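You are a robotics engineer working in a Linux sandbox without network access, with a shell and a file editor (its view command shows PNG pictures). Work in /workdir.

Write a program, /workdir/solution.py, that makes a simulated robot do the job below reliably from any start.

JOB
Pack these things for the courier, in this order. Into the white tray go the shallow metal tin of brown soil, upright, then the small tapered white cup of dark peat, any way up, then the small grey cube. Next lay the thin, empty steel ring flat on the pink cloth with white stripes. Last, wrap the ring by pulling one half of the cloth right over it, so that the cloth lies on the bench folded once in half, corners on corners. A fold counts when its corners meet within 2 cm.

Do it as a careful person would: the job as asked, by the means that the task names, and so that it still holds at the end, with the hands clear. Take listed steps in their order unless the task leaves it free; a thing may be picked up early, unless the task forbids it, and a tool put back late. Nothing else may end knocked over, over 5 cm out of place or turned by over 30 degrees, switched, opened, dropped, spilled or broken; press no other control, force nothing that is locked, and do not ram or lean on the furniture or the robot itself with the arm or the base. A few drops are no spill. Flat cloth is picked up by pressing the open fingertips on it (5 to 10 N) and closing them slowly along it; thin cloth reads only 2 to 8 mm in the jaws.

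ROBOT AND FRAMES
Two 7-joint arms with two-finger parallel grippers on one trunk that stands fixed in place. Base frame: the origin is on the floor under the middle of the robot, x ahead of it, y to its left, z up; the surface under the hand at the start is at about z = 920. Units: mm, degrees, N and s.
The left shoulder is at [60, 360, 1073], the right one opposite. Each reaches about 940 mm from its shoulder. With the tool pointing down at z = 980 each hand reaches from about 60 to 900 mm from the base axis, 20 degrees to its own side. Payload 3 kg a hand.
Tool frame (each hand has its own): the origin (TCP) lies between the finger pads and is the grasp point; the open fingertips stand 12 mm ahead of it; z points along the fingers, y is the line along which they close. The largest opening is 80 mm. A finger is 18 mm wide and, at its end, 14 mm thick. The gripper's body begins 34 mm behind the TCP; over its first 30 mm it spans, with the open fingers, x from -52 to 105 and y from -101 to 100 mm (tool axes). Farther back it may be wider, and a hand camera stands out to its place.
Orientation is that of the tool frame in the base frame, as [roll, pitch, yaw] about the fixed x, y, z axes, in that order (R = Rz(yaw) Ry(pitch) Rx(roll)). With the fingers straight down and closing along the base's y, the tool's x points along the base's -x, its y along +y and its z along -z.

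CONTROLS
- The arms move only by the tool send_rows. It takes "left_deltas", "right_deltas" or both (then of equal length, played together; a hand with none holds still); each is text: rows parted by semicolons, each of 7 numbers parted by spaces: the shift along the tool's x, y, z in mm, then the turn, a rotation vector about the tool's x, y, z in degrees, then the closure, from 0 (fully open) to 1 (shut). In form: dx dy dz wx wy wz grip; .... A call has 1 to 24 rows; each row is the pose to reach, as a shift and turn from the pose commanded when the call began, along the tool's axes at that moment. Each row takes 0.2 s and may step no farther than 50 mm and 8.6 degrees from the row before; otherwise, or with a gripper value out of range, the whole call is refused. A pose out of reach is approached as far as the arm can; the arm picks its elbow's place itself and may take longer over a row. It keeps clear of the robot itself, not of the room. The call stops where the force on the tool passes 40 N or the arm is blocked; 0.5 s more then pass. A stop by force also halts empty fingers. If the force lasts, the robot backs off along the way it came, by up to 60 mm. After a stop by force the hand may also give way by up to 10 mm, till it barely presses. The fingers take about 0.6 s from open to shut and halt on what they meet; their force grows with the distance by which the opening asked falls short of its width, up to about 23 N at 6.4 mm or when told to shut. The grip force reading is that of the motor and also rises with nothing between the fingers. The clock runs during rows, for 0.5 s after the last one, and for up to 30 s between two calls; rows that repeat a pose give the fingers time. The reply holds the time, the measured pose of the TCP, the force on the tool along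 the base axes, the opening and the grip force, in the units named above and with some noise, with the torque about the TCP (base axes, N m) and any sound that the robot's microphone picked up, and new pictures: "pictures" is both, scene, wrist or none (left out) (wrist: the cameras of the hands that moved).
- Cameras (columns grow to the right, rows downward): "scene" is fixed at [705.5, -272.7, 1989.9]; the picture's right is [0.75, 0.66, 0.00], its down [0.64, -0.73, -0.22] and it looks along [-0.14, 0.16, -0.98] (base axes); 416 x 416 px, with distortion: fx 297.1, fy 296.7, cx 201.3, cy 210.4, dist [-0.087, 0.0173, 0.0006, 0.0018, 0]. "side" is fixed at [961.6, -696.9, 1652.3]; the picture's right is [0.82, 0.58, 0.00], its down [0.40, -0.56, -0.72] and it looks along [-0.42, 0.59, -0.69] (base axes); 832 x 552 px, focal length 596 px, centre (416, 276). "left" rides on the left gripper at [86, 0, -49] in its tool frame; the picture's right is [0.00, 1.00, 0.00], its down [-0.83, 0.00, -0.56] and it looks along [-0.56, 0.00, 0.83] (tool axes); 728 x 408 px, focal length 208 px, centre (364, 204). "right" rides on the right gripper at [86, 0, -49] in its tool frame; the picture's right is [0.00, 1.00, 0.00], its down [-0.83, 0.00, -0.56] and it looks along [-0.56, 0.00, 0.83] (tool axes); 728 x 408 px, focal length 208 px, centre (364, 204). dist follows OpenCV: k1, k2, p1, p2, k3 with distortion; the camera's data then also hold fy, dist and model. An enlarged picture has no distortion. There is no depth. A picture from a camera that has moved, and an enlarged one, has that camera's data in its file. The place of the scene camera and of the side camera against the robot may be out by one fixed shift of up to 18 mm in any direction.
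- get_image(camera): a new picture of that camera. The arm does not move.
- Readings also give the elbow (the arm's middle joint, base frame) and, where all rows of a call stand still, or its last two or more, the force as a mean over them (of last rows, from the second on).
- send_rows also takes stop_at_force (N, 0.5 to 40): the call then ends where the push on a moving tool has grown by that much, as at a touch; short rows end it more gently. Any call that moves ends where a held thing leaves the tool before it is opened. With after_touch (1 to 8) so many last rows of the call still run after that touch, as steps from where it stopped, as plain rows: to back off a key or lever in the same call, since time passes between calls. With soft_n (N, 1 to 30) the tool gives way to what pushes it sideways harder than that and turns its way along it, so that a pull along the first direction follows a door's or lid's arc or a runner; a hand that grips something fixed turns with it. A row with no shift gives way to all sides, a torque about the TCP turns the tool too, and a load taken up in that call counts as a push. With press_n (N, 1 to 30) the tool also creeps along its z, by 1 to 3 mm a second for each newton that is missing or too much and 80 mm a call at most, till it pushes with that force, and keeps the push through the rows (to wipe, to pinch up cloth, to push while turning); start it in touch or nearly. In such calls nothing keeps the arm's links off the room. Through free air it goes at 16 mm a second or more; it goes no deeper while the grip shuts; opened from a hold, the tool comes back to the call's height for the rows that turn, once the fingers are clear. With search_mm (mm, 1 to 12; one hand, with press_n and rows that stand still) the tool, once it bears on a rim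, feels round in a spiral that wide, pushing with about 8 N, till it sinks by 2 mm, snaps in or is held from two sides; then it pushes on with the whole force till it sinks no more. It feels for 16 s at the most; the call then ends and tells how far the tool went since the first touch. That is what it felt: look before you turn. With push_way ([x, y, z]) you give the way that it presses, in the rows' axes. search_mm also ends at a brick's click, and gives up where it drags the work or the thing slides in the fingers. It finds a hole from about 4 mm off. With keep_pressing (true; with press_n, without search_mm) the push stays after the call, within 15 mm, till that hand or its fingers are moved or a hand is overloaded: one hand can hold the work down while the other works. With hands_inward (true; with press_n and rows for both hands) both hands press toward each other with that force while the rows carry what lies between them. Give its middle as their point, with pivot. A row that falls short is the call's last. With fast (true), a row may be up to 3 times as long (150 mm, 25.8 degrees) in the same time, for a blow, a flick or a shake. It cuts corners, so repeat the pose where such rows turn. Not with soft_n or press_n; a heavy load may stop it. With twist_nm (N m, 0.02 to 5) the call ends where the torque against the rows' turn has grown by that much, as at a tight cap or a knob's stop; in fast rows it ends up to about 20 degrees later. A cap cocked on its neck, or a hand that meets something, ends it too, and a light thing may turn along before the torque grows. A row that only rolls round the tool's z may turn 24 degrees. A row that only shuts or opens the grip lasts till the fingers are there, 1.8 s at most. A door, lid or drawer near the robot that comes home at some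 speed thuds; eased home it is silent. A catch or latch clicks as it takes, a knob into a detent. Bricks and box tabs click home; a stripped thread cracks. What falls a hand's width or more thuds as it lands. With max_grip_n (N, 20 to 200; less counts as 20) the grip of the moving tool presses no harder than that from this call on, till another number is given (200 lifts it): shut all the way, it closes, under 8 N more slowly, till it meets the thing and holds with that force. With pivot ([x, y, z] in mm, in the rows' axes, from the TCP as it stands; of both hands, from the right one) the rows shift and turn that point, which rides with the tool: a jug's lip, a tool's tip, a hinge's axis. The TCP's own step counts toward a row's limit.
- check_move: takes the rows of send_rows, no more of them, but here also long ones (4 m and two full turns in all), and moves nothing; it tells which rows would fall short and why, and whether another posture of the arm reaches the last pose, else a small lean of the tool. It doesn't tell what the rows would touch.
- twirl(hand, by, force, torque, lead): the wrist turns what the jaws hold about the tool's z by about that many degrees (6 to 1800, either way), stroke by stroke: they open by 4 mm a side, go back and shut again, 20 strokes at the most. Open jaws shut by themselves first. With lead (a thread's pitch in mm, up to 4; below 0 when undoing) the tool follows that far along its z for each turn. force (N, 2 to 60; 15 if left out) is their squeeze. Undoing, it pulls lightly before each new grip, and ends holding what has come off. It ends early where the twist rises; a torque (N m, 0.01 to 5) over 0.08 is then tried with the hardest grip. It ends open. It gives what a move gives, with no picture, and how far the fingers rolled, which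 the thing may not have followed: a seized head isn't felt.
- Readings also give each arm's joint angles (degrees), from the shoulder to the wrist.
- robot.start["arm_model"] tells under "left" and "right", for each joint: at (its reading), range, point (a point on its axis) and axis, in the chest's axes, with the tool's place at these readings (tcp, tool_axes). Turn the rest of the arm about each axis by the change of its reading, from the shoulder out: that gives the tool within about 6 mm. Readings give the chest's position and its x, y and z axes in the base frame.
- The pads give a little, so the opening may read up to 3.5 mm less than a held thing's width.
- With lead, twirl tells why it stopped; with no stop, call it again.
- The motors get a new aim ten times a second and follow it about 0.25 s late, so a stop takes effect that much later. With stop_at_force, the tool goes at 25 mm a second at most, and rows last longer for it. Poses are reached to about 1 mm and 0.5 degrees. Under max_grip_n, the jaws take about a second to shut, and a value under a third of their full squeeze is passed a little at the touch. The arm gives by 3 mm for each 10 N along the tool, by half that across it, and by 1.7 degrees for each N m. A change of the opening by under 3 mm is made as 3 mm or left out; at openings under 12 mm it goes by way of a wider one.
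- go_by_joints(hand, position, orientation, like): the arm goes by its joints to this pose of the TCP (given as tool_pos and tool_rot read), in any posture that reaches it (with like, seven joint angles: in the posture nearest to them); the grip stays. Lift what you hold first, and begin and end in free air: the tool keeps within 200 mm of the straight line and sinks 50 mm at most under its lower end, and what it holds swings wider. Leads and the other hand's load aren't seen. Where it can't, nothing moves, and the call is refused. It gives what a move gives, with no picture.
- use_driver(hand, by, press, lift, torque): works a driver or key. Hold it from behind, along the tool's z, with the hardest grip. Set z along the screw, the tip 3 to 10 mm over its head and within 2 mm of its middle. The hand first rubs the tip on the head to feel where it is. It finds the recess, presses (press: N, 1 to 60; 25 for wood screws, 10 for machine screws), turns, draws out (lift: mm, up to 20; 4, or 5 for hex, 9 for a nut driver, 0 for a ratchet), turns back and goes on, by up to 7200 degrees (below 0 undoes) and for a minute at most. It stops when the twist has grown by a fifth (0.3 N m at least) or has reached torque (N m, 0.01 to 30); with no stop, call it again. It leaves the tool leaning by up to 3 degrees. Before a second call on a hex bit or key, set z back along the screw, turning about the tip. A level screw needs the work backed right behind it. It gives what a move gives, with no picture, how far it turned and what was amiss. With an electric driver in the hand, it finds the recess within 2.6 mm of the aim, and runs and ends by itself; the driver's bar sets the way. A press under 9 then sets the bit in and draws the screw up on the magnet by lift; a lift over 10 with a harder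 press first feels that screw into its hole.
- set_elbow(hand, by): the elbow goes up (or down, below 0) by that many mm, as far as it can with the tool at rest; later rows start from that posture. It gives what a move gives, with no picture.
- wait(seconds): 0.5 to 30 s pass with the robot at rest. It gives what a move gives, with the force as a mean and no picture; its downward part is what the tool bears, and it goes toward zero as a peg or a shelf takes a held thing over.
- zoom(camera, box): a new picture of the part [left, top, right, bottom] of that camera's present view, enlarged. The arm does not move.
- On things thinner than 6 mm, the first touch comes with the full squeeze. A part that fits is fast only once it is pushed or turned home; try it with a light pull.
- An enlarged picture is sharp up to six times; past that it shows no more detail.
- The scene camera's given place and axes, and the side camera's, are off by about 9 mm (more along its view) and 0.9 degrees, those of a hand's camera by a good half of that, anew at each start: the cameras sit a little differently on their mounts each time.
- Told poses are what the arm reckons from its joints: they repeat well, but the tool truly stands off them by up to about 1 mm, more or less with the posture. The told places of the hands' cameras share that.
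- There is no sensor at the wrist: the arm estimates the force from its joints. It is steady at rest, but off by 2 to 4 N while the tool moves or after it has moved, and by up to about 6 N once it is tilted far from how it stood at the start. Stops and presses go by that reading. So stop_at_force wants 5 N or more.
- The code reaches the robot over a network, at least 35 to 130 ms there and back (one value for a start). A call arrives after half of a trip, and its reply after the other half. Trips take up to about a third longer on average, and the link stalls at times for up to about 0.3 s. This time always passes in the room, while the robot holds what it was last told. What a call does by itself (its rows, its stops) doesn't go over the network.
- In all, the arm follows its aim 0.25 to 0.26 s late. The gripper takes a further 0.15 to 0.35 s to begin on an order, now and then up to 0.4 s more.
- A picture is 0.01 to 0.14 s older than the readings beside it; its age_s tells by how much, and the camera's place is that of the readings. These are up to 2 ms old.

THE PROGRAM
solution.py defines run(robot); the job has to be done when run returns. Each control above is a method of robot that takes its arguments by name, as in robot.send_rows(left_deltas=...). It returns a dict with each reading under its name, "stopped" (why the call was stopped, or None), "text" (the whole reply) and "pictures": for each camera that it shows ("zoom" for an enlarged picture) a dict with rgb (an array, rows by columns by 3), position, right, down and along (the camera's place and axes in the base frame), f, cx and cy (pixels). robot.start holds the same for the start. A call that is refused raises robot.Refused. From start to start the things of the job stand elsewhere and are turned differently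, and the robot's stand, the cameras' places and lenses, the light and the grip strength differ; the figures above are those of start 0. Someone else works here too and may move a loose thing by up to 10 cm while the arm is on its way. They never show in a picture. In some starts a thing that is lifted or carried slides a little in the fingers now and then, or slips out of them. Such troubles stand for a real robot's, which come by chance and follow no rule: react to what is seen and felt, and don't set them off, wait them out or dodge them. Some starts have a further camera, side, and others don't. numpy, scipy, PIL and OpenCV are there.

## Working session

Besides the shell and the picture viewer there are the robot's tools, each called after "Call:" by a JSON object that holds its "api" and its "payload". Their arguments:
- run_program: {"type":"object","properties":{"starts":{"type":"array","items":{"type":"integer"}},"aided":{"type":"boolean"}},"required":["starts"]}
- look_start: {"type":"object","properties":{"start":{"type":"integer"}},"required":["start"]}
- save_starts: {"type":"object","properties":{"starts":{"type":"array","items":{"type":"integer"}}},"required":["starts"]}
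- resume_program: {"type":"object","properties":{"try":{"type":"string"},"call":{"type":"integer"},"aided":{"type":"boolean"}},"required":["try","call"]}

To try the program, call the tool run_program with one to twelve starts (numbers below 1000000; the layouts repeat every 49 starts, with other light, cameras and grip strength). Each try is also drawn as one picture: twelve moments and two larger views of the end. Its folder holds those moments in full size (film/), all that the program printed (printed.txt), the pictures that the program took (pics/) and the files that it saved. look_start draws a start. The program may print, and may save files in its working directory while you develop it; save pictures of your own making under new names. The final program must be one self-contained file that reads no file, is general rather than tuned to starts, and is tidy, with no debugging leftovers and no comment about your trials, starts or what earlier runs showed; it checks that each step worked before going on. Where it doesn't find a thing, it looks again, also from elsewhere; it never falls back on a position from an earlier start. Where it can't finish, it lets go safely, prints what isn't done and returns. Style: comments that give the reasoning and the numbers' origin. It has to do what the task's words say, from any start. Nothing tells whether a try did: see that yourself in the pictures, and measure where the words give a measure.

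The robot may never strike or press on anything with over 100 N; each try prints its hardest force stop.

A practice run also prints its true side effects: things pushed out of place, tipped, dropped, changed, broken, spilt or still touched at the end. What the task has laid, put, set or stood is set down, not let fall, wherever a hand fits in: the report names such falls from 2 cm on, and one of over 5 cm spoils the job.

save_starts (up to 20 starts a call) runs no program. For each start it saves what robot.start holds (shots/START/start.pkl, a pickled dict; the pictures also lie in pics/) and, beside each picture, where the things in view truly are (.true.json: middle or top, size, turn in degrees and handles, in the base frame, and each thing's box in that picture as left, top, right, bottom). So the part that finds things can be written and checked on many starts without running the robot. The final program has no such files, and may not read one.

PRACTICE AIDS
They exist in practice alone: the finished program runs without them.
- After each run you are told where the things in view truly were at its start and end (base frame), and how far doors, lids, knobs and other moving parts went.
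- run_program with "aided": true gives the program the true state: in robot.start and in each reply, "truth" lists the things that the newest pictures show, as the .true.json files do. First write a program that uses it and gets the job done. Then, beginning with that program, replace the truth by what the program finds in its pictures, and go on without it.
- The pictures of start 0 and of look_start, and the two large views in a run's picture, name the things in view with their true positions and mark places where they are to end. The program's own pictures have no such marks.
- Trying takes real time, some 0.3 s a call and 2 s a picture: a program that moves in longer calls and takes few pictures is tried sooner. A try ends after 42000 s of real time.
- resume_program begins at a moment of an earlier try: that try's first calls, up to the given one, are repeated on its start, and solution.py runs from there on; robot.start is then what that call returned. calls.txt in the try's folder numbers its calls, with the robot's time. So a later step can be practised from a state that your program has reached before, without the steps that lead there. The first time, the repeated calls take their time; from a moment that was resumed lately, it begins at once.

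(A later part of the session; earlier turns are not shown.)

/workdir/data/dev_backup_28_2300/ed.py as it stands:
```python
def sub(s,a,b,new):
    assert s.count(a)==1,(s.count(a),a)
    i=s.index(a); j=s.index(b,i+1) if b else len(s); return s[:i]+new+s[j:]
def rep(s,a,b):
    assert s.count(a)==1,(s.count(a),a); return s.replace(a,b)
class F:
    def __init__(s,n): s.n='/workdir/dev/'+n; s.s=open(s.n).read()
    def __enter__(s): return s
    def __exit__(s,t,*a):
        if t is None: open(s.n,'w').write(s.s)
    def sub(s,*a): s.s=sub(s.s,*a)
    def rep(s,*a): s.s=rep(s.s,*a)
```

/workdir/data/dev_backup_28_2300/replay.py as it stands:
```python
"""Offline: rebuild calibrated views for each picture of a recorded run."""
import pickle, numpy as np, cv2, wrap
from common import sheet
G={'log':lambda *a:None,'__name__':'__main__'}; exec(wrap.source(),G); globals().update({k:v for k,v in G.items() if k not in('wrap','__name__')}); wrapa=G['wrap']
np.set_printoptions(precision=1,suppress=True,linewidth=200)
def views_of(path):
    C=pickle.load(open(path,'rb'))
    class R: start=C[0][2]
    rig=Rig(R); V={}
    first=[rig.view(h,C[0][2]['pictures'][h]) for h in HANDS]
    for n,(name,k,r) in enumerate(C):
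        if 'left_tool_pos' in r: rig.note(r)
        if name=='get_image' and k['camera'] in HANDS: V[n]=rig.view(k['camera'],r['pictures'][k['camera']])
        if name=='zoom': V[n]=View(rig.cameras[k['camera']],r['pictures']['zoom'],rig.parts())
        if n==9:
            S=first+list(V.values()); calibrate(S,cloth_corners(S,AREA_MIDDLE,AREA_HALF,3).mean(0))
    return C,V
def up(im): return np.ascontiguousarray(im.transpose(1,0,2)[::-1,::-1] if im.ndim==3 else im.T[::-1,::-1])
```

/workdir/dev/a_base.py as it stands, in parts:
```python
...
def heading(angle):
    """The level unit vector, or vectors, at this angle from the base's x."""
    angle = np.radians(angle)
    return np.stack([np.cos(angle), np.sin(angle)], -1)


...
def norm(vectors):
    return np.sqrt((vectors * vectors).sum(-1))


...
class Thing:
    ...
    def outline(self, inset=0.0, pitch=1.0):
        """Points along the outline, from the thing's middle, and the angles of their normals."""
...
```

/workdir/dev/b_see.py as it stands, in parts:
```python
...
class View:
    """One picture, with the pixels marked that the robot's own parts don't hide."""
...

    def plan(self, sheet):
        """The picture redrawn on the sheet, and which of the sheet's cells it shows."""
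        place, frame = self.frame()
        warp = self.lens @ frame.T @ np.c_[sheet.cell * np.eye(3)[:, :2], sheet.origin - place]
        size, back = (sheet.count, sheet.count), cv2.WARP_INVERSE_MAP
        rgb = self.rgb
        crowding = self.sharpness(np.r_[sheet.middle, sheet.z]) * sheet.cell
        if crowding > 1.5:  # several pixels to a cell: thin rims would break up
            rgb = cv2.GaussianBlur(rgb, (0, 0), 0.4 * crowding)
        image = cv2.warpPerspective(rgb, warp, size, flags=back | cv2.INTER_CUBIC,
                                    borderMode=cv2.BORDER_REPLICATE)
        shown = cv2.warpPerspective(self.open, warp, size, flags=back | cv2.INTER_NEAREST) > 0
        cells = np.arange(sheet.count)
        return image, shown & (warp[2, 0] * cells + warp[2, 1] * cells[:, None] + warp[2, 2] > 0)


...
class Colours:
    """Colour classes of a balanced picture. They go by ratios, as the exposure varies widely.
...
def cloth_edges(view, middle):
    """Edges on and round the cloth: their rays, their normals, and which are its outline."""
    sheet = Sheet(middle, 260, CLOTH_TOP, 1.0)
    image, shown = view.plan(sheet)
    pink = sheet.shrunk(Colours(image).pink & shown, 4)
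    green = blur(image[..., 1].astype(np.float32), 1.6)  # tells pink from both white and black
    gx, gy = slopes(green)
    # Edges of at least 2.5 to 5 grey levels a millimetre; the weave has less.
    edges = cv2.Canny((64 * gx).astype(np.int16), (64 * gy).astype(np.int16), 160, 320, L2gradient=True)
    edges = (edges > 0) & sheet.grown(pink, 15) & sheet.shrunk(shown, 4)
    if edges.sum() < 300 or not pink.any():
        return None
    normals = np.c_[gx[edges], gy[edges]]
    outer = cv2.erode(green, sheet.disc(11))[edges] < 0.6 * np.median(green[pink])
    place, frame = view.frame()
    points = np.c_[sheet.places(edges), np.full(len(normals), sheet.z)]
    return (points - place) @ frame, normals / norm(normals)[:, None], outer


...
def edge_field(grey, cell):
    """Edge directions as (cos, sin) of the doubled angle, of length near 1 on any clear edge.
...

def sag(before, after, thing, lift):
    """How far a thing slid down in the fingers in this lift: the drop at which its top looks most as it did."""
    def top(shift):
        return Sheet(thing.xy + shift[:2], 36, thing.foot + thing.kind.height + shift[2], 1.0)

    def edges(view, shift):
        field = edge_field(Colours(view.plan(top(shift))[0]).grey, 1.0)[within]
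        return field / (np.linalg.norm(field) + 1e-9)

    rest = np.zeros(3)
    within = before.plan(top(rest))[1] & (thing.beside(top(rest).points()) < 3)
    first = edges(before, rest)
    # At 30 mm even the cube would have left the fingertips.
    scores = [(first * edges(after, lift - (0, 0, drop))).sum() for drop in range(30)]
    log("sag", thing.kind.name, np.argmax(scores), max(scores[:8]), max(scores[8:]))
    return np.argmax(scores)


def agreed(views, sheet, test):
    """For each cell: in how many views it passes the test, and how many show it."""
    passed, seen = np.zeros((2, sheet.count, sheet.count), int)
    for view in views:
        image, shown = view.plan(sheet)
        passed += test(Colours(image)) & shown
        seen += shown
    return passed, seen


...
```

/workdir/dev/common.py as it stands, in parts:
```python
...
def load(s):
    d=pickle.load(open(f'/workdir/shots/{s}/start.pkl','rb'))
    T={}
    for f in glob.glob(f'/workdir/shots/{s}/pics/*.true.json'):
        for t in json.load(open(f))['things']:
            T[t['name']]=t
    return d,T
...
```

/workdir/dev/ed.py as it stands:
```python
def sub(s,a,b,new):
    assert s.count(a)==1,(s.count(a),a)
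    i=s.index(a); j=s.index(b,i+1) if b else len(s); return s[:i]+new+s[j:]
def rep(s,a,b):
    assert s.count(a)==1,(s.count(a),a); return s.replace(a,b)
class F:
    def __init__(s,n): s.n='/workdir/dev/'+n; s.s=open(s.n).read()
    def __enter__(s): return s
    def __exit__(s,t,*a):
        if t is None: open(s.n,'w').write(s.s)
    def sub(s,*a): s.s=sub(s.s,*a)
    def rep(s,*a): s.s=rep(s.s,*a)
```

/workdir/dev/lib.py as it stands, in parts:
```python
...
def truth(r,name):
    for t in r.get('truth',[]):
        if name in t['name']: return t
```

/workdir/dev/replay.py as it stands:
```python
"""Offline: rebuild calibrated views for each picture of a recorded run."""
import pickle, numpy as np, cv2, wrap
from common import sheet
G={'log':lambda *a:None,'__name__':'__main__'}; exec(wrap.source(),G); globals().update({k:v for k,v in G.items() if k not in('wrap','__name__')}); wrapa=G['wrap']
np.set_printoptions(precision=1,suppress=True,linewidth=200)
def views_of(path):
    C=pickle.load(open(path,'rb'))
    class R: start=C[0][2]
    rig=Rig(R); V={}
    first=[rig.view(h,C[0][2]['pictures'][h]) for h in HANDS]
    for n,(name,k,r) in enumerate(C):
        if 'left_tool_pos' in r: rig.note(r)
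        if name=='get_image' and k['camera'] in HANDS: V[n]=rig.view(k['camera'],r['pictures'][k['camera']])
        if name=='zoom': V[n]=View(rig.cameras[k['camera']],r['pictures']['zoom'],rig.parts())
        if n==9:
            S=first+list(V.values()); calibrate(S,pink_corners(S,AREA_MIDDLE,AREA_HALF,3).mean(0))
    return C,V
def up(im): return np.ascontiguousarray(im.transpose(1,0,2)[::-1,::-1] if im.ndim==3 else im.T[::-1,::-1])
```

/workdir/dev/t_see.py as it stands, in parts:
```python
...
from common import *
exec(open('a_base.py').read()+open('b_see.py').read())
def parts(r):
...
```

Call:
{"api": "run_program", "payload": {"starts": [50,60,63,57,65,83,76,84], "aided": true}}

```text
start 50: the program ran to its end; ended at 259 s after 182 calls; force stops 0; side effects: none; picture: runs/058_start50/film.png
truly, at the start (base frame, mm): wet soil tin middle [386.0, 203.0, 934.0], turned 9.0 degrees; sample tray middle [569.0, 159.0, 935.0], turned 4.0 degrees; peat crucible middle [416.0, 130.0, 940.0], turned 168.0 degrees; test mortar cube middle [422.0, 290.0, 945.0], turned -90.0 degrees; specimen ring middle [817.0, 20.0, 930.0], turned -51.0 degrees; dish cloth middle [511.0, -121.0, 921.0], its own corners [[355.0, 37.0, 921.0], [353.0, -265.0, 921.0], [657.0, -274.0, 921.0], [659.0, 29.0, 921.0]], 100% lying open; island right side top [600.0, -50.0, 920.0], turned -90.0 degrees; rubber bung middle [725.0, 240.0, 934.0], turned -90.0 degrees; rubber stamp middle [930.0, -120.0, 959.0], turned 0.0 degrees; red clay sample bag middle [870.0, 180.0, 929.0]
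truly, at the end (base frame, mm): wet soil tin middle [567.0, 126.0, 938.0], turned 10.0 degrees; sample tray middle [569.0, 159.0, 935.0], turned 4.0 degrees; peat crucible middle [522.0, 209.0, 942.0], turned 152.0 degrees; test mortar cube middle [598.0, 187.0, 949.0], turned 59.0 degrees; specimen ring middle [545.0, -117.0, 931.0], turned -48.0 degrees; dish cloth middle [575.0, -122.0, 925.0], its own corners [[659.0, 25.0, 929.0], [641.0, -270.0, 923.0], [645.0, -269.0, 921.0], [647.0, 32.0, 921.0]], 51% lying open; island right side top [600.0, -50.0, 920.0], turned -90.0 degrees; rubber bung middle [725.0, 240.0, 934.0], turned -90.0 degrees; red clay sample bag middle [870.0, 180.0, 929.0]
truly, parts that move: core cabinet left drawer slides from 0 (shut) to 360 (open) mm: 0 at the start, 0 to 0 on the way, 0 at the end; core cabinet right drawer slides from 0 (shut) to 360 (open) mm: 0 at the start, 0 to 0 on the way, 0 at the end
ok Done: finding the things.
 Done: the tin into the tray.
 Trying again: a move was cut short (stopped in row 4 (left hand): the held thing left the tool; the commanded pose is now the measured one).
 Trying again: a move was cut short (stopped in row 7 (left hand): the held thing left the tool; the commanded pose is now the measured one).
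 Done: the cup into the tray.
 Done: the cube into the tray.
 Done: the ring onto the cloth.
 Done: the fold over the ring.
 Done: the last look at the tray.

start 60: the program ran to its end; ended at 205 s after 144 calls; force stops 0; side effects: none; picture: runs/058_start60/film.png
truly, at the start (base frame, mm): wet soil tin middle [756.0, 366.0, 934.0], turned 118.0 degrees; sample tray middle [817.0, 63.0, 935.0], turned 135.0 degrees; peat crucible middle [583.0, 92.0, 940.0], turned -159.0 degrees; test mortar cube middle [713.0, 268.0, 945.0], turned 0.0 degrees; specimen ring middle [836.0, -189.0, 930.0], turned -169.0 degrees; dish cloth middle [523.0, -129.0, 921.0], its own corners [[525.0, 94.0, 921.0], [310.0, -119.0, 921.0], [519.0, -339.0, 921.0], [734.0, -127.0, 921.0]], 100% lying open; island right side top [636.0, -141.0, 920.0], turned -135.0 degrees
truly, at the end (base frame, mm): wet soil tin middle [785.0, 43.0, 938.0], turned -137.0 degrees; sample tray middle [817.0, 63.0, 935.0], turned 135.0 degrees; peat crucible middle [826.0, 103.0, 944.0], turned 80.0 degrees; test mortar cube middle [850.0, 23.0, 949.0], turned -31.0 degrees; specimen ring middle [499.0, -148.0, 931.0], turned -168.0 degrees; dish cloth middle [477.0, -173.0, 925.0], its own corners [[314.0, -113.0, 922.0], [319.0, -111.0, 921.0], [528.0, -330.0, 921.0], [524.0, -327.0, 924.0]], 50% lying open; island right side top [636.0, -141.0, 920.0], turned -135.0 degrees; rubber bung middle [938.0, -33.0, 934.0], turned -135.0 degrees
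ok Done: finding the things.
 Done: the tin into the tray.
 Done: the cup into the tray.
 Done: the cube into the tray.
 Done: the ring onto the cloth.
 Done: the fold over the ring.
 Done: the last look at the tray.

start 63: the program ran to its end; ended at 188 s after 137 calls; force stops 0; side effects: none; picture: runs/058_start63/film.png
truly, at the start (base frame, mm): wet soil tin middle [454.0, 220.0, 934.0], turned -78.0 degrees; sample tray middle [615.0, 222.0, 935.0], turned 85.0 degrees; peat crucible middle [379.0, 135.0, 940.0], turned -58.0 degrees; test mortar cube middle [472.0, 340.0, 945.0], turned -90.0 degrees; specimen ring middle [820.0, -98.0, 930.0], turned 96.0 degrees; dish cloth middle [561.0, -71.0, 921.0], its own corners [[405.0, 88.0, 921.0], [403.0, -215.0, 921.0], [707.0, -223.0, 921.0], [709.0, 79.0, 921.0]], 100% lying open; island right side top [650.0, 0.0, 920.0], turned -90.0 degrees; rubber bung middle [775.0, 290.0, 934.0], turned -90.0 degrees
truly, at the end (base frame, mm): wet soil tin middle [580.0, 212.0, 938.0], turned -32.0 degrees; sample tray middle [615.0, 222.0, 935.0], turned 85.0 degrees; peat crucible middle [643.0, 194.0, 944.0], turned -28.0 degrees; test mortar cube middle [633.0, 270.0, 949.0], turned -90.0 degrees; specimen ring middle [523.0, -68.0, 931.0], turned 97.0 degrees; dish cloth middle [490.0, -70.0, 925.0], its own corners [[418.0, 87.0, 921.0], [415.0, -215.0, 921.0], [413.0, -215.0, 926.0], [422.0, 81.0, 924.0]], 51% lying open; island right side top [650.0, 0.0, 920.0], turned -90.0 degrees; rubber bung middle [775.0, 290.0, 934.0], turned -90.0 degrees; red clay sample bag middle [920.0, 230.0, 929.0]
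truly, parts that move: core cabinet left drawer slides from 0 (shut) to 360 (open) mm: 0 at the start, 0 to 0 on the way, 0 at the end; core cabinet right drawer slides from 0 (shut) to 360 (open) mm: 0 at the start, 0 to 0 on the way, 0 at the end
ok Done: finding the things.
 Done: the tin into the tray.
 Done: the cup into the tray.
 Done: the cube into the tray.
 Done: the ring onto the cloth.
 Done: the fold over the ring.
 Done: the last look at the tray.

start 57: the program ran to its end; ended at 189 s after 141 calls; force stops 0; side effects: none; picture: runs/058_start57/film.png
truly, at the start (base frame, mm): wet soil tin middle [427.0, 231.0, 934.0], turned 33.0 degrees; sample tray middle [604.0, 269.0, 935.0], turned 176.0 degrees; peat crucible middle [442.0, 126.0, 940.0], turned -147.0 degrees; test mortar cube middle [399.0, 320.0, 945.0], turned -71.0 degrees; specimen ring middle [762.0, 41.0, 930.0], turned -120.0 degrees; dish cloth middle [561.0, -71.0, 921.0], its own corners [[405.0, 88.0, 921.0], [403.0, -215.0, 921.0], [707.0, -223.0, 921.0], [709.0, 79.0, 921.0]], 100% lying open; island right side top [650.0, 0.0, 920.0], turned -90.0 degrees; rubber bung middle [740.0, 264.0, 934.0], turned -90.0 degrees
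truly, at the end (base frame, mm): wet soil tin middle [589.0, 236.0, 938.0], turned -26.0 degrees; sample tray middle [604.0, 269.0, 935.0], turned 176.0 degrees; peat crucible middle [579.0, 303.0, 944.0], turned 169.0 degrees; test mortar cube middle [652.0, 279.0, 949.0], turned -86.0 degrees; specimen ring middle [524.0, -68.0, 931.0], turned -120.0 degrees; dish cloth middle [490.0, -71.0, 925.0], its own corners [[417.0, 85.0, 921.0], [417.0, -218.0, 921.0], [412.0, -214.0, 930.0], [424.0, 82.0, 924.0]], 51% lying open; island right side top [650.0, 0.0, 920.0], turned -90.0 degrees; rubber bung middle [740.0, 264.0, 934.0], turned -90.0 degrees; red clay sample bag middle [920.0, 230.0, 929.0]
truly, parts that move: core cabinet left drawer slides from 0 (shut) to 360 (open) mm: 0 at the start, 0 to 0 on the way, 0 at the end; core cabinet right drawer slides from 0 (shut) to 360 (open) mm: 0 at the start, 0 to 0 on the way, 0 at the end
ok Done: finding the things.
 Done: the tin into the tray.
 Done: the cup into the tray.
 Done: the cube into the tray.
 Done: the ring onto the cloth.
 Done: the fold over the ring.
 Done: the last look at the tray.

start 65: the program ran to its end; ended at 218 s after 150 calls; force stops 0; side effects: none; picture: runs/058_start65/film.png
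truly, at the start (base frame, mm): wet soil tin middle [704.0, 205.0, 934.0], turned 40.0 degrees; sample tray middle [715.0, 12.0, 935.0], turned -47.0 degrees; peat crucible middle [579.0, 120.0, 940.0], turned 12.0 degrees; test mortar cube middle [705.0, 374.0, 945.0], turned -64.0 degrees; specimen ring middle [677.0, -226.0, 930.0], turned -21.0 degrees; dish cloth middle [452.0, -129.0, 921.0], its own corners [[455.0, 94.0, 921.0], [239.0, -119.0, 921.0], [448.0, -339.0, 921.0], [664.0, -127.0, 921.0]], 100% lying open; island right side top [566.0, -141.0, 920.0], turned -135.0 degrees; rubber stamp middle [750.0, -424.0, 959.0], turned -45.0 degrees
truly, at the end (base frame, mm): wet soil tin middle [688.0, -11.0, 938.0], turned 39.0 degrees; sample tray middle [715.0, 12.0, 935.0], turned -47.0 degrees; peat crucible middle [719.0, 49.0, 944.0], turned 85.0 degrees; test mortar cube middle [766.0, -10.0, 949.0], turned -34.0 degrees; specimen ring middle [428.0, -101.0, 931.0], turned -14.0 degrees; dish cloth middle [405.0, -78.0, 925.0], its own corners [[466.0, 85.0, 921.0], [248.0, -126.0, 921.0], [247.0, -124.0, 927.0], [467.0, 77.0, 924.0]], 51% lying open; island right side top [566.0, -141.0, 920.0], turned -135.0 degrees; rubber bung middle [872.0, -37.0, 934.0], turned -135.0 degrees
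truly, parts that move: core cabinet left drawer slides from 0 (shut) to 360 (open) mm: 0 at the start, 0 to 0 on the way, 0 at the end; core cabinet right drawer slides from 0 (shut) to 360 (open) mm: 0 at the start, 0 to 0 on the way, 0 at the end
ok Done: finding the things.
 Done: the tin into the tray.
 Done: the cup into the tray.
 Done: the cube into the tray.
 Done: the ring onto the cloth.
 Done: the fold over the ring.
 Done: the last look at the tray.

start 83: the program ran to its end; ended at 120 s after 82 calls; force stops 0; side effects: none; picture: runs/058_start83/film.png
truly, at the start (base frame, mm): wet soil tin middle [330.0, 265.0, 934.0], turned -75.0 degrees; sample tray middle [535.0, 146.0, 935.0], turned -83.0 degrees; peat crucible middle [322.0, 100.0, 940.0], turned -177.0 degrees; test mortar cube middle [341.0, 503.0, 945.0], turned 84.0 degrees; specimen ring middle [732.0, 19.0, 930.0], turned 86.0 degrees; dish cloth middle [511.0, -121.0, 921.0], its own corners [[355.0, 37.0, 921.0], [353.0, -265.0, 921.0], [657.0, -274.0, 921.0], [659.0, 29.0, 921.0]], 100% lying open; island right side top [600.0, -50.0, 920.0], turned -90.0 degrees; rubber bung middle [713.0, 240.0, 934.0], turned -90.0 degrees
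truly, at the end (base frame, mm): wet soil tin middle [504.0, 131.0, 938.0], turned -75.0 degrees; sample tray middle [535.0, 146.0, 935.0], turned -83.0 degrees; peat crucible middle [570.0, 126.0, 944.0], turned -149.0 degrees; test mortar cube middle [315.0, 484.0, 945.0], turned 49.0 degrees; specimen ring middle [732.0, 19.0, 930.0], turned 86.0 degrees; dish cloth middle [511.0, -121.0, 921.0], its own corners [[355.0, 37.0, 921.0], [353.0, -265.0, 921.0], [657.0, -274.0, 921.0], [659.0, 29.0, 921.0]], 100% lying open; island right side top [600.0, -50.0, 920.0], turned -90.0 degrees
ok Done: finding the things.
 Done: the tin into the tray.
 Done: the cup into the tray.
 Trying again: a move was cut short (stopped in row 4 (left hand): the held thing left the tool; the commanded pose is now the measured one).
 Not done: the cube into the tray; the ring onto the cloth; the fold over the ring; the last look at the tray. Reason: a move was cut short (stopped in row 1 (left hand): the held thing left the tool; the commanded pose is now the measured one).

start 76: the program ran to its end; ended at 198 s after 144 calls; force stops 0; side effects: none; picture: runs/058_start76/film.png
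truly, at the start (base frame, mm): wet soil tin middle [442.0, 91.0, 934.0], turned -74.0 degrees; sample tray middle [580.0, 63.0, 935.0], turned -90.0 degrees; peat crucible middle [365.0, -13.0, 940.0], turned 75.0 degrees; test mortar cube middle [375.0, 398.0, 945.0], turned 72.0 degrees; specimen ring middle [726.0, 0.0, 930.0], turned -89.0 degrees; dish cloth middle [561.0, -221.0, 921.0], its own corners [[405.0, -63.0, 921.0], [403.0, -365.0, 921.0], [707.0, -374.0, 921.0], [709.0, -71.0, 921.0]], 100% lying open; island right side top [650.0, -150.0, 920.0], turned -90.0 degrees; rubber bung middle [740.0, 123.0, 934.0], turned -90.0 degrees
truly, at the end (base frame, mm): wet soil tin middle [546.0, 57.0, 938.0], turned -75.0 degrees; sample tray middle [580.0, 63.0, 935.0], turned -90.0 degrees; peat crucible middle [613.0, 35.0, 944.0], turned 16.0 degrees; test mortar cube middle [593.0, 109.0, 949.0], turned -2.0 degrees; specimen ring middle [522.0, -219.0, 931.0], turned -93.0 degrees; dish cloth middle [490.0, -218.0, 925.0], its own corners [[419.0, -60.0, 921.0], [413.0, -362.0, 921.0], [409.0, -361.0, 926.0], [427.0, -64.0, 925.0]], 51% lying open; island right side top [650.0, -150.0, 920.0], turned -90.0 degrees; rubber bung middle [740.0, 123.0, 934.0], turned -90.0 degrees; red clay sample bag middle [920.0, 80.0, 929.0]
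truly, parts that move: core cabinet left drawer slides from 0 (shut) to 360 (open) mm: 0 at the start, 0 to 0 on the way, 0 at the end; core cabinet right drawer slides from 0 (shut) to 360 (open) mm: 0 at the start, 0 to 0 on the way, 0 at the end
ok Done: finding the things.
 Done: the tin into the tray.
 Done: the cup into the tray.
 Done: the cube into the tray.
 Done: the ring onto the cloth.
 Done: the fold over the ring.
 Done: the last look at the tray.

start 84: the program ran to its end; ended at 206 s after 153 calls; force stops 0; side effects: none; picture: runs/058_start84/film.png
truly, at the start (base frame, mm): wet soil tin middle [624.0, 247.0, 934.0], turned 125.0 degrees; sample tray middle [731.0, 112.0, 935.0], turned -143.0 degrees; peat crucible middle [561.0, 177.0, 940.0], turned 179.0 degrees; test mortar cube middle [724.0, 321.0, 945.0], turned 85.0 degrees; specimen ring middle [713.0, -243.0, 930.0], turned -10.0 degrees; dish cloth middle [523.0, -58.0, 921.0], its own corners [[525.0, 164.0, 921.0], [310.0, -48.0, 921.0], [519.0, -269.0, 921.0], [734.0, -57.0, 921.0]], 100% lying open; island right side top [636.0, -71.0, 920.0], turned -135.0 degrees; rubber stamp middle [820.0, -354.0, 959.0], turned -45.0 degrees
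truly, at the end (base frame, mm): wet soil tin middle [742.0, 78.0, 938.0], turned 64.0 degrees; sample tray middle [731.0, 112.0, 935.0], turned -143.0 degrees; peat crucible middle [691.0, 123.0, 944.0], turned 164.0 degrees; test mortar cube middle [762.0, 152.0, 949.0], turned 131.0 degrees; specimen ring middle [500.0, -29.0, 931.0], turned -13.0 degrees; dish cloth middle [475.0, -7.0, 925.0], its own corners [[532.0, 155.0, 921.0], [318.0, -58.0, 921.0], [318.0, -53.0, 928.0], [538.0, 148.0, 925.0]], 50% lying open; island right side top [636.0, -71.0, 920.0], turned -135.0 degrees; rubber bung middle [887.0, 52.0, 934.0], turned -135.0 degrees
truly, parts that move: core cabinet left drawer slides from 0 (shut) to 360 (open) mm: 0 at the start, 0 to 0 on the way, 0 at the end; core cabinet right drawer slides from 0 (shut) to 360 (open) mm: 0 at the start, 0 to 0 on the way, 0 at the end
ok Done: finding the things.
 Done: the tin into the tray.
 Done: the cup into the tray.
 Done: the cube into the tray.
 Done: the ring onto the cloth.
 Done: the fold over the ring.
 Done: the last look at the tray.
```

```bash
cd /workdir; for s in 50 60 63 57 65 83 76 84; do echo == $s; grep "^sag\|^SLID\|^Gripping\|^Trying" runs/058_start$s/log.txt | cut -c1-70 | tr '\n' '|'; echo; done; awk '/Done: the cup/,0' runs/058_start83/log.txt | cut -c1-190
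```

```text
== 50
SLID 16|sag tin 16 0.17 0.84|Gripping anew: the tin has slid down in the fingers.|sag tin 0 0.94 0.21|SLID 16|Trying again: a move was cut short (stopped in row 4 (left hand): the |sag cup 0 0.84 0.48|Trying again: a move was cut short (stopped in row 7 (left hand): the |SLID 24|sag cube 23 0.22 0.42|Gripping anew: the cube has slid down in the fingers.|sag cube 0 0.96 0.46|SLID 11|sag ring 11 0.63 0.70|Gripping anew: the ring has slid down in the fingers.|sag ring 0 0.70 0.48|
== 60
SLID 11|sag tin 16 0.35 0.57|Gripping anew: the tin has slid down in the fingers.|sag tin 0 0.82 0.49|SLID 11|sag cup 11 0.69 0.91|Gripping anew: the cup has slid down in the fingers.|sag cup 0 0.96 0.53|SLID 12|sag cube 12 0.72 0.81|Gripping anew: the cube has slid down in the fingers.|sag cube 0 0.97 0.72|sag ring 0 0.53 0.26|
== 63
SLID 5|sag tin 5 0.90 0.58|SLID 5|sag cup 5 0.90 0.52|SLID 18|sag cube 18 0.32 0.63|Gripping anew: the cube has slid down in the fingers.|sag cube 0 0.94 0.34|SLID 5|sag ring 5 0.65 0.47|
== 57
SLID 18|sag tin 18 0.03 0.87|Gripping anew: the tin has slid down in the fingers.|sag tin 0 0.96 0.16|SLID 18|sag cup 18 -0.04 0.81|Gripping anew: the cup has slid down in the fingers.|sag cup 0 0.96 0.10|SLID 5|sag cube 5 0.77 0.26|sag ring 0 0.58 0.22|
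== 65
SLID 14|sag tin 15 0.19 0.79|Gripping anew: the tin has slid down in the fingers.|sag tin 0 0.94 0.06|sag cup 0 0.93 0.39|SLID 22|sag cube 27 0.30 0.34|Gripping anew: the cube has slid down in the fingers.|sag cube 28 0.54 0.60|Gripping anew: the cube has slid down in the fingers.|sag cube 0 0.82 0.46|SLID 12|sag ring 14 -0.08 0.66|Gripping anew: the ring has slid down in the fingers.|sag ring 0 0.54 0.38|
== 83
sag tin 0 0.97 0.18|SLID 14|sag cup 14 0.22 0.83|Gripping anew: the cup has slid down in the fingers.|sag cup 0 0.96 0.19|SLID 15|Trying again: a move was cut short (stopped in row 4 (left hand): the |
== 76
SLID 12|sag tin 12 0.24 0.76|Gripping anew: the tin has slid down in the fingers.|sag tin 0 0.93 0.17|SLID 18|sag cup 18 0.23 0.86|Gripping anew: the cup has slid down in the fingers.|sag cup 0 0.95 0.18|SLID 25|sag cube 22 0.40 0.51|Gripping anew: the cube has slid down in the fingers.|sag cube 5 0.41 0.40|sag ring 0 0.50 0.23|
== 84
SLID 17|sag tin 17 0.13 0.82|Gripping anew: the tin has slid down in the fingers.|sag tin 0 0.94 0.03|SLID 12|sag cup 12 0.13 0.79|Gripping anew: the cup has slid down in the fingers.|sag cup 0 0.91 0.20|SLID 10|sag cube 10 0.30 0.72|Gripping anew: the cube has slid down in the fingers.|sag cube 0 0.91 0.07|SLID 10|sag ring 10 0.41 0.71|Gripping anew: the ring has slid down in the fingers.|sag ring 0 0.68 0.26|
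Done: the cup into the tray.
approach cube left [329.8 505.5 955.  -10.7 -20.   69.5] [540.4 207.  959.  -85.7 -20.   60. ]
    #58 check every row is in reach
    #59 t94.2 rows 18 l [ 330.8  505.9 1014.1] F[3. 0. 0.] w69.8 g0 
    #60 check left hand would fall short: row 2, 3 (row 2: the arm would meet the robot's body; short by 21.0 mm and 0.0 degrees; another posture of the arm reaches the last pose)
    #61 check left hand would fall short: row 2, 3 (row 2: the arm would meet the robot's body; short by 21.0 mm and 0.0 degrees; another posture of the arm reaches the last pose)
    #62 check left hand would fall short: row 2, 3 (row 2: the arm would meet the robot's body; short by 21.0 mm and 0.0 degrees; another posture of the arm reaches the last pose)
    #63 check left hand would fall short: row 2, 3 (row 2: the arm would meet the robot's body; short by 21.0 mm and 0.0 degrees; another posture of the arm reaches the last pose)
approach cube left [324.7 505.1 955.   -5.7 -15.   66. ] [538.7 211.9 959.  -80.7 -15.   60. ]
    #64 check every row is in reach
    #65 t99.4 rows 4 l [ 324.5  504.7 1015.1] F[ 2. -1. -1.] w65.9 g0 
    #66 check every row is in reach
  update cube [339.6 503.8] 84.27 0.67 [-0.   0.2]
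    #70 t105.6 rows 14 l [325.  505.7 954.4] F[ 1. -1.  0.] w65.9 g0 
    #71 t107.3 rows 1 l [324.6 506.  954.7] F[ 3. -2.  0.] w50.0 g40 
width 50.00
    #73 t108.8 rows 1 l [324.5 505.9 954.7] F[ 2. -1. -1.] w58.0 g0 
    #74 t110.0 rows 3 l [324.6 505.7 970.2] F[ 1. -2. -1.] w58.0 g0 
    #75 t111.3 rows 1 l [324.3 505.7 970.3] F[-0. -3.  3.] w49.7 g40 
SLID 15
    #76 t113.1 rows 4 l [325.2 505.1 999.7] F[ 0.  0. -1.] w39.6 g0 stopped in row 4 (left hand): the held thing left the tool; the comman
      TRUTH test mortar cube [315. 484. 945.] yaw 49.0 tilt 0
Trying again: a move was cut short (stopped in row 4 (left hand): the held thing left the tool; the commanded pose is now the measured one).
    #78 t114.7 rows 3 l [ 324.7  505.1 1003.1] F[-0. -1. -1.] w0.0 g31 stopped in row 1 (left hand): the held thing left the tool; the comman
Traceback (most recent call last):
  File "sol", line 1790, in bring
  File "sol", line 1691, in take
  File "sol", line 1684, in lift
  File "/workdir/dev/x_fault.py", line 53, in bad_carry
    carry(job,hand,kind,path,pace)
    ~~~~~^^^^^^^^^^^^^^^^^^^^^^^^^
  File "sol", line 1699, in carry
  File "sol", line 997, in move
Trouble: a move was cut short (stopped in row 4 (left hand): the held thing left the tool; the commanded pose is now the measured one)

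During handling of the above exception, another exception occurred:

Traceback (most recent call last):
  File "sol", line 2018, in run
  File "sol", line 2012, in <lambda>
  File "sol", line 1815, in pack
  File "sol", line 1798, in bring
  File "sol", line 1771, in unload
  File "sol", line 1756, in rise
  File "sol", line 997, in move
Trouble: a move was cut short (stopped in row 1 (left hand): the held thing left the tool; the commanded pose is now the measured one)

Not done: the cube into the tray; the ring onto the cloth; the fold over the ring; the last look at the tray. Reason: a move was cut short (stopped in row 1 (left hand): the held thing left 
    #80 t117.6 rows 13 l [325.4 505.7 984.6] F[ 1. -1.  2.] w0.0 g31 stopped in row 6 (left hand): the force on the tool changed by as much
    #81 t118.9 rows 1 l [325.4 505.7 984.5] F[ 1. -1.  1.] w20.2 g0 
    #82 t120.3 rows 4 l [ 324.4  504.9 1089.9] F[ 1. -2.  0.] w20.2 g0 
wall 523.19 cpu 36.23
```

```bash
cd /workdir; for s in 65 76; do echo == $s; awk '/Done: the cup/,/^put/' runs/058_start$s/log.txt | grep -v "check\|update" | cut -c1-150; done; python - <<'E'
import pickle,numpy as np,re
from PIL import Image
C=pickle.load(open('runs/058_start83/calls.pkl','rb')); print([(i,C[i][0],C[i][2]['left_grip_width'],C[i][2]['left_grasp_force']) for i in(76,77,78,79)])
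ims=[]
for s in(65,76):
    C=pickle.load(open('runs/058_start%d/calls.pkl'%s,'rb')); last=None; n0=len(ims)
    for i,(n,k,r) in enumerate(C):
        if 'left_grasp_force' in r: last=r
        if n=='get_image' and last[k['camera']+'_grasp_force']>10 and 48<last[k['camera']+'_grip_width']<52 and len(ims)<n0+6:
            ims.append(r['pictures'][k['camera']]['rgb'][160:,234:494])
    while len(ims)<n0+6: ims.append(ims[-1]*0)
W=Image.new('RGB',(260*6,248*2))
for i,f in enumerate(ims): W.paste(Image.fromarray(f),(260*(i%6),248*(i//6)))
W.save('/tmp/c.png')
E
```

```text
== 65
Done: the cup into the tray.
approach cube left [699.6 380.5 955.  -49.1 -20.   77.9] [758.   -4.4 959.  -34.1 -20.   60. ]
    #59 t92.0 rows 16 l [ 699.6  380.8 1015.2] F[-2.  1.  1.] w77.9 g0 
    #64 t97.3 rows 14 l [699.4 380.2 954.9] F[-0. -1.  2.] w77.9 g0 
    #65 t99.0 rows 1 l [699.5 380.4 954.9] F[-1.  1.  1.] w51.3 g38 
width 51.30
    #67 t100.6 rows 1 l [699.4 380.4 955.1] F[-1. -0.  2.] w59.2 g0 
    #68 t102.1 rows 4 l [699.1 380.1 976.8] F[ 0. -1.  2.] w59.2 g0 
    #69 t103.8 rows 1 l [699.1 380.3 976.9] F[ 1. -0.  2.] w49.6 g38 
SLID 22
    #70 t105.3 rows 4 l [ 699.7  379.6 1000.4] F[-1. -1. -2.] w49.6 g38 
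      TRUTH test mortar cube [705. 373. 968.] yaw -50.0 tilt 1
sag cube 27 0.30 0.34
Gripping anew: the cube has slid down in the fingers.
    #72 t107.8 rows 11 l [699.7 380.6 977.1] F[-1.  0. -0.] w49.6 g37 stopped in row 8 (left hand): the force on the tool changed by as much
      TRUTH test mortar cube [705. 374. 945.] yaw -50.0 tilt 0
    #73 t109.1 rows 1 l [699.3 380.3 976.6] F[-1. -1.  2.] w77.9 g0 
    #74 t111.0 rows 6 l [699.4 380.3 955.5] F[-1. -1.  1.] w77.9 g0 
    #75 t112.8 rows 1 l [699.4 380.4 955.4] F[-0. -0.  1.] w50.0 g38 
width 50.00
    #77 t114.8 rows 6 l [ 699.3  380.  1000. ] F[-1.  0. -2.] w50.0 g38 
      TRUTH test mortar cube [705. 373. 989.] yaw -50.0 tilt 0
sag cube 28 0.54 0.60
Gripping anew: the cube has slid down in the fingers.
    #79 t117.7 rows 10 l [699.2 380.1 955.7] F[-3.  1.  1.] w50.0 g38 
      TRUTH test mortar cube [705. 373. 945.] yaw -50.0 tilt 0
    #80 t119.0 rows 1 l [699.1 380.1 955.1] F[-3. -0.  2.] w78.2 g0 
    #81 t120.3 rows 3 l [699.1 380.2 954.9] F[-2.  0.  1.] w78.2 g0 
    #82 t122.0 rows 1 l [699.2 380.3 954.7] F[-3. -0.  2.] w50.0 g38 
width 50.00
    #84 t124.0 rows 6 l [ 699.2  380.1 1000. ] F[-2.  0. -2.] w50.0 g38 
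      TRUTH test mortar cube [705. 373. 990.] yaw -50.0 tilt 0
sag cube 0 0.82 0.46
put [758.   -4.4 959.  -34.1 -20.   60. ]
== 76
Done: the cup into the tray.
approach cube left [364.9 399.3 955.  -17.4 -10.   66. ] [593.2 121.5 959.  -92.4 -10.   60. ]
    #69 t98.6 rows 17 l [ 364.4  399.  1015.1] F[ 0. -0. -1.] w65.9 g0 r [ 330.6 -479.4 1223.1] F[ 2. -2. -0.] w79.7 g0 
    #74 t103.3 rows 14 l [364.5 400.  954.5] F[-1.  0. -0.] w65.9 g0 
    #75 t104.6 rows 1 l [364.4 400.1 954.5] F[-2.  1. -0.] w49.9 g45 
width 49.90
    #77 t106.0 rows 1 l [364.4 400.1 954.5] F[-1.  0. -0.] w57.9 g0 
    #78 t107.3 rows 4 l [363.8 400.4 979.8] F[-0. -1. -1.] w57.9 g0 
    #79 t108.9 rows 1 l [364.1 400.5 979.9] F[-1. -0.  0.] w49.6 g46 
SLID 25
    #80 t110.2 rows 4 l [363.9 400.2 999.9] F[-1. -1. -4.] w49.6 g45 
      TRUTH test mortar cube [375. 396. 965.] yaw 73.0 tilt 0
sag cube 22 0.40 0.51
Gripping anew: the cube has slid down in the fingers.
    #82 t112.3 rows 10 l [364.4 399.8 979.9] F[-0. -1. -4.] w49.6 g45 stopped in row 7 (left hand): the force on the tool changed by as much
      TRUTH test mortar cube [375. 396. 945.] yaw 73.0 tilt 0
    #83 t113.5 rows 1 l [364.6 399.7 979.9] F[-0. -1. -1.] w66.6 g0 
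    #84 t115.3 rows 6 l [363.6 400.9 954.9] F[-1. -1.  0.] w66.6 g0 
    #85 t117.0 rows 1 l [363.9 401.1 954.9] F[-1. -0. -0.] w49.9 g45 
width 49.90
    #87 t118.8 rows 6 l [ 363.9  399.3 1000. ] F[ 0. -0. -4.] w49.9 g45 
      TRUTH test mortar cube [376. 395. 991.] yaw 73.0 tilt 1
sag cube 5 0.41 0.40
put [593.2 121.5 959.  -92.4 -10.   60. ]
[(76, 'send_rows', 39.6, 0.1), (77, 'wait', 0.0, 30.8), (78, 'send_rows', 0.0, 30.9), (79, 'wait', 0.0, 30.7)]
```

View /tmp/c.png

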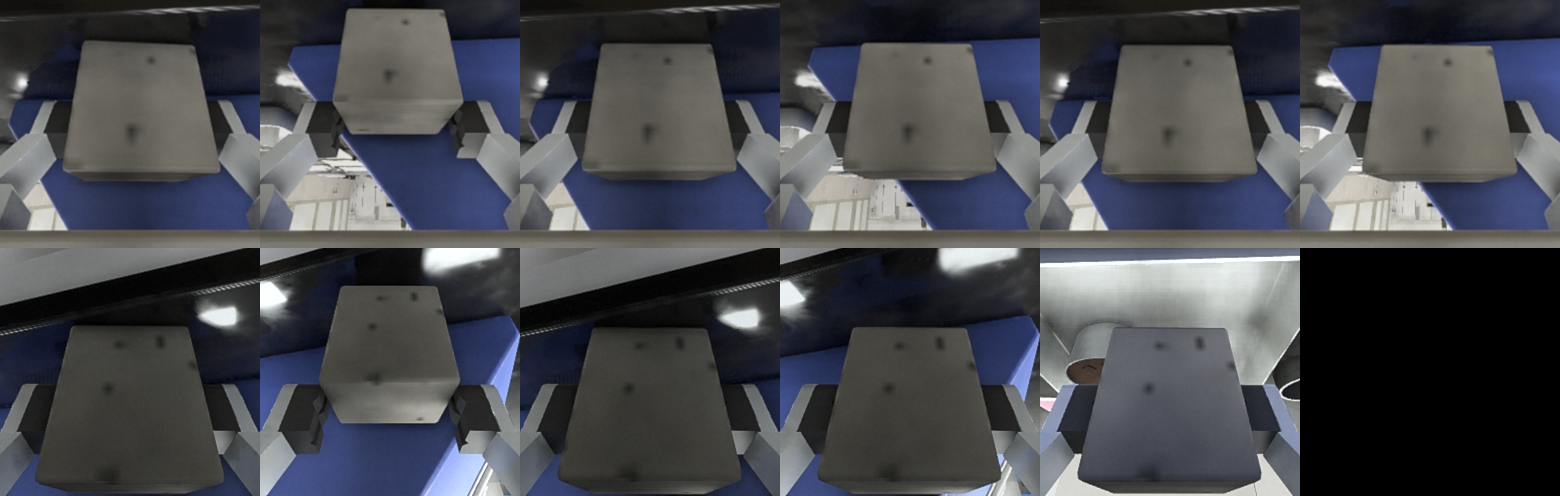

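```bash
cd /workdir/dev; PYTHONPATH=. python - <<'E'
from ed import F
with F('b_see.py') as f:
    f.rep('''    def plan(self, sheet):''','''    def sample(self, image, points):
        """What the picture, or a map made from it, holds at these rows of points."""
        place, frame = self.frame()
        q = ((points - place) @ frame @ self.lens.T).astype(np.float32)
        return cv2.remap(image, q[..., :2] / q[..., 2:], None, cv2.INTER_LINEAR)

    def plan(self, sheet):''')
    f.rep('''    place, frame = view.frame()
    q = ((points - place) @ frame @ view.lens.T).astype(np.float32).reshape(len(span), -1, 3)
    grey = cv2.remap(view.rgb, q[..., :2] / q[..., 2:], None, cv2.INTER_LINEAR).mean(2, dtype=np.float32)
''','''    grey = view.sample(view.rgb, points.reshape(len(span), -1, 3)).mean(2, dtype=np.float32)
''')
    f.sub('def sag(before','def agreed(views','''def sag(before, after, thing, lift):
    """How far a thing slid down in the fingers in this lift: the drop at which it looks most as it did."""
    rim, normals = thing.outline()
    height, eye = thing.kind.height, before.frame()[0]
    # Its top and the side that faces the camera, each with a margin that takes in the edges.
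    facing = rim[(heading(normals) * (eye[:2] - thing.xy - rim)).sum(1) > 0]
    points = np.vstack([np.c_[share * rim, np.full(len(rim), height)] for share in np.linspace(0.2, 1.1, 20)]
                       + [np.c_[facing, np.full(len(facing), z)] for z in range(-2, height)])
    points = (points + np.r_[thing.xy, thing.foot])[None]
    points = points[before.sample(before.open, points) > 0][None]
    first, second = (edge_field(Colours(view.rgb).grey, 1.0) for view in (before, after))
    first = before.sample(first, points).ravel()
    # By 30 mm even the cube would have left the fingertips.
    later = np.array([after.sample(second, points + lift - (0, 0, drop)).ravel() for drop in range(30)])
    scores = later @ first / (norm(later) + 1e-9)
    log("sag", thing.kind.name, np.argmax(scores), max(scores[:8]) / norm(first), max(scores[8:]) / norm(first))
    return np.argmax(scores)


''')
E
cat > t_sag3.py <<'E'
import sys,glob,pickle,time,os
from replay import *
N={'wet soil tin':TIN,'peat crucible':CUP,'test mortar cube':CUBE,'specimen ring':RING}
K={k.name:k for k in N.values()}
def view(rgb,op,lens,frame):
    v=View.__new__(View); v.rgb,v.open,v.lens=rgb,op,lens; v.frame=lambda m=None:frame; return v
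def pairs(path):
    C,V=views_of(path); out=[]; last=None; truth={}; free={}; A=None
    for i,(n,k,r) in enumerate(C):
        if 'left_grasp_force' in r: last=r
        for t in r.get('truth',[]):
            if t['name'] in N and 'centre' in t: truth[t['name']]=t
        if n=='get_image' and k['camera'] in HANDS:
            h=k['camera']; p=np.array(last[h+'_tool_pos']); name=min(truth,key=lambda m:norm(np.array(truth[m]['centre'])-p)); t=truth[name]; kind=N[name]
            if not(last[h+'_grasp_force']>10 and last[h+'_grip_width']>20): free=dict(truth); A=None; continue
            v=V[i]; d=(v.rgb,v.open,v.lens,v.frame())
            if t['centre'][2]<952 and p[2]<975: A=(d,p,t,free[name])
            elif A:
                t0=A[3]; out.append((path.split('/')[-2],i,kind.name,t0['centre'],t0.get('yaw') or 0,A[0],d,p-A[1],(p-A[1])[2]-t['centre'][2]+A[2]['centre'][2])); A=None
    return out
for run in sys.argv[1:]:
    f='/tmp/pairs_%s.pkl'%run
    if not os.path.exists(f): pickle.dump(sum(map(pairs,sorted(glob.glob('/workdir/runs/%s_*/calls.pkl'%run))),[]),open(f,'wb'))
    R={}
    for run,i,name,c,yaw,a,b,lift,true in pickle.load(open(f,'rb')):
        G['log']=lambda *x:R.setdefault(name,[]).append('%d>%d(%.2f/%.2f)'%(round(true),*x[2:]))
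        kind=K[name]; t=time.time(); sag(view(*a),view(*b),Thing(kind,np.array(c[:2],float),yaw,c[2]-kind.height/2),lift); t=time.time()-t
    for k,v in R.items(): print(k,*sorted(v,key=lambda s:int(s.split('>')[0])))
    print(t)
E
python t_sag3.py 058
```

```text
tin 0>0(0.80/0.23) 0>0(0.89/0.25) 0>0(0.85/0.09) 0>0(0.77/0.19) 0>0(0.89/0.23) 0>0(0.94/0.26) 0>0(0.87/0.19) 5>4(0.83/0.44) 11>15(0.51/0.57) 12>12(0.28/0.73) 14>15(0.19/0.67) 15>16(0.30/0.76) 17>17(0.30/0.74) 18>18(0.20/0.78)
cup -1>0(0.63/0.25) -1>0(0.68/0.12) 0>0(0.86/0.38) 0>0(0.76/0.20) 0>0(0.58/0.22) 0>0(0.80/0.19) 0>0(0.62/0.19) 5>5(0.70/0.38) 11>10(0.48/0.60) 12>12(0.33/0.50) 14>13(0.33/0.61) 18>18(0.14/0.62) 18>18(0.33/0.58)
cube -1>0(0.70/0.08) 0>0(0.89/0.43) 0>0(0.76/0.50) 0>0(0.88/0.35) 0>0(0.88/0.03) 0>0(0.87/0.40) 1>1(0.80/0.08) 5>5(0.78/0.41) 10>10(0.49/0.74) 13>13(0.53/0.70) 18>18(0.39/0.69) 22>11(0.26/0.48) 24>24(0.42/0.61) 25>25(-0.01/0.50)
ring 0>0(0.47/0.14) 0>0(0.39/0.18) 0>0(0.46/0.25) 0>0(0.38/0.18) 0>0(0.64/0.22) 5>5(0.52/0.32) 10>10(0.35/0.59) 11>11(0.47/0.51) 12>14(0.16/0.46)
0.032190799713134766
```

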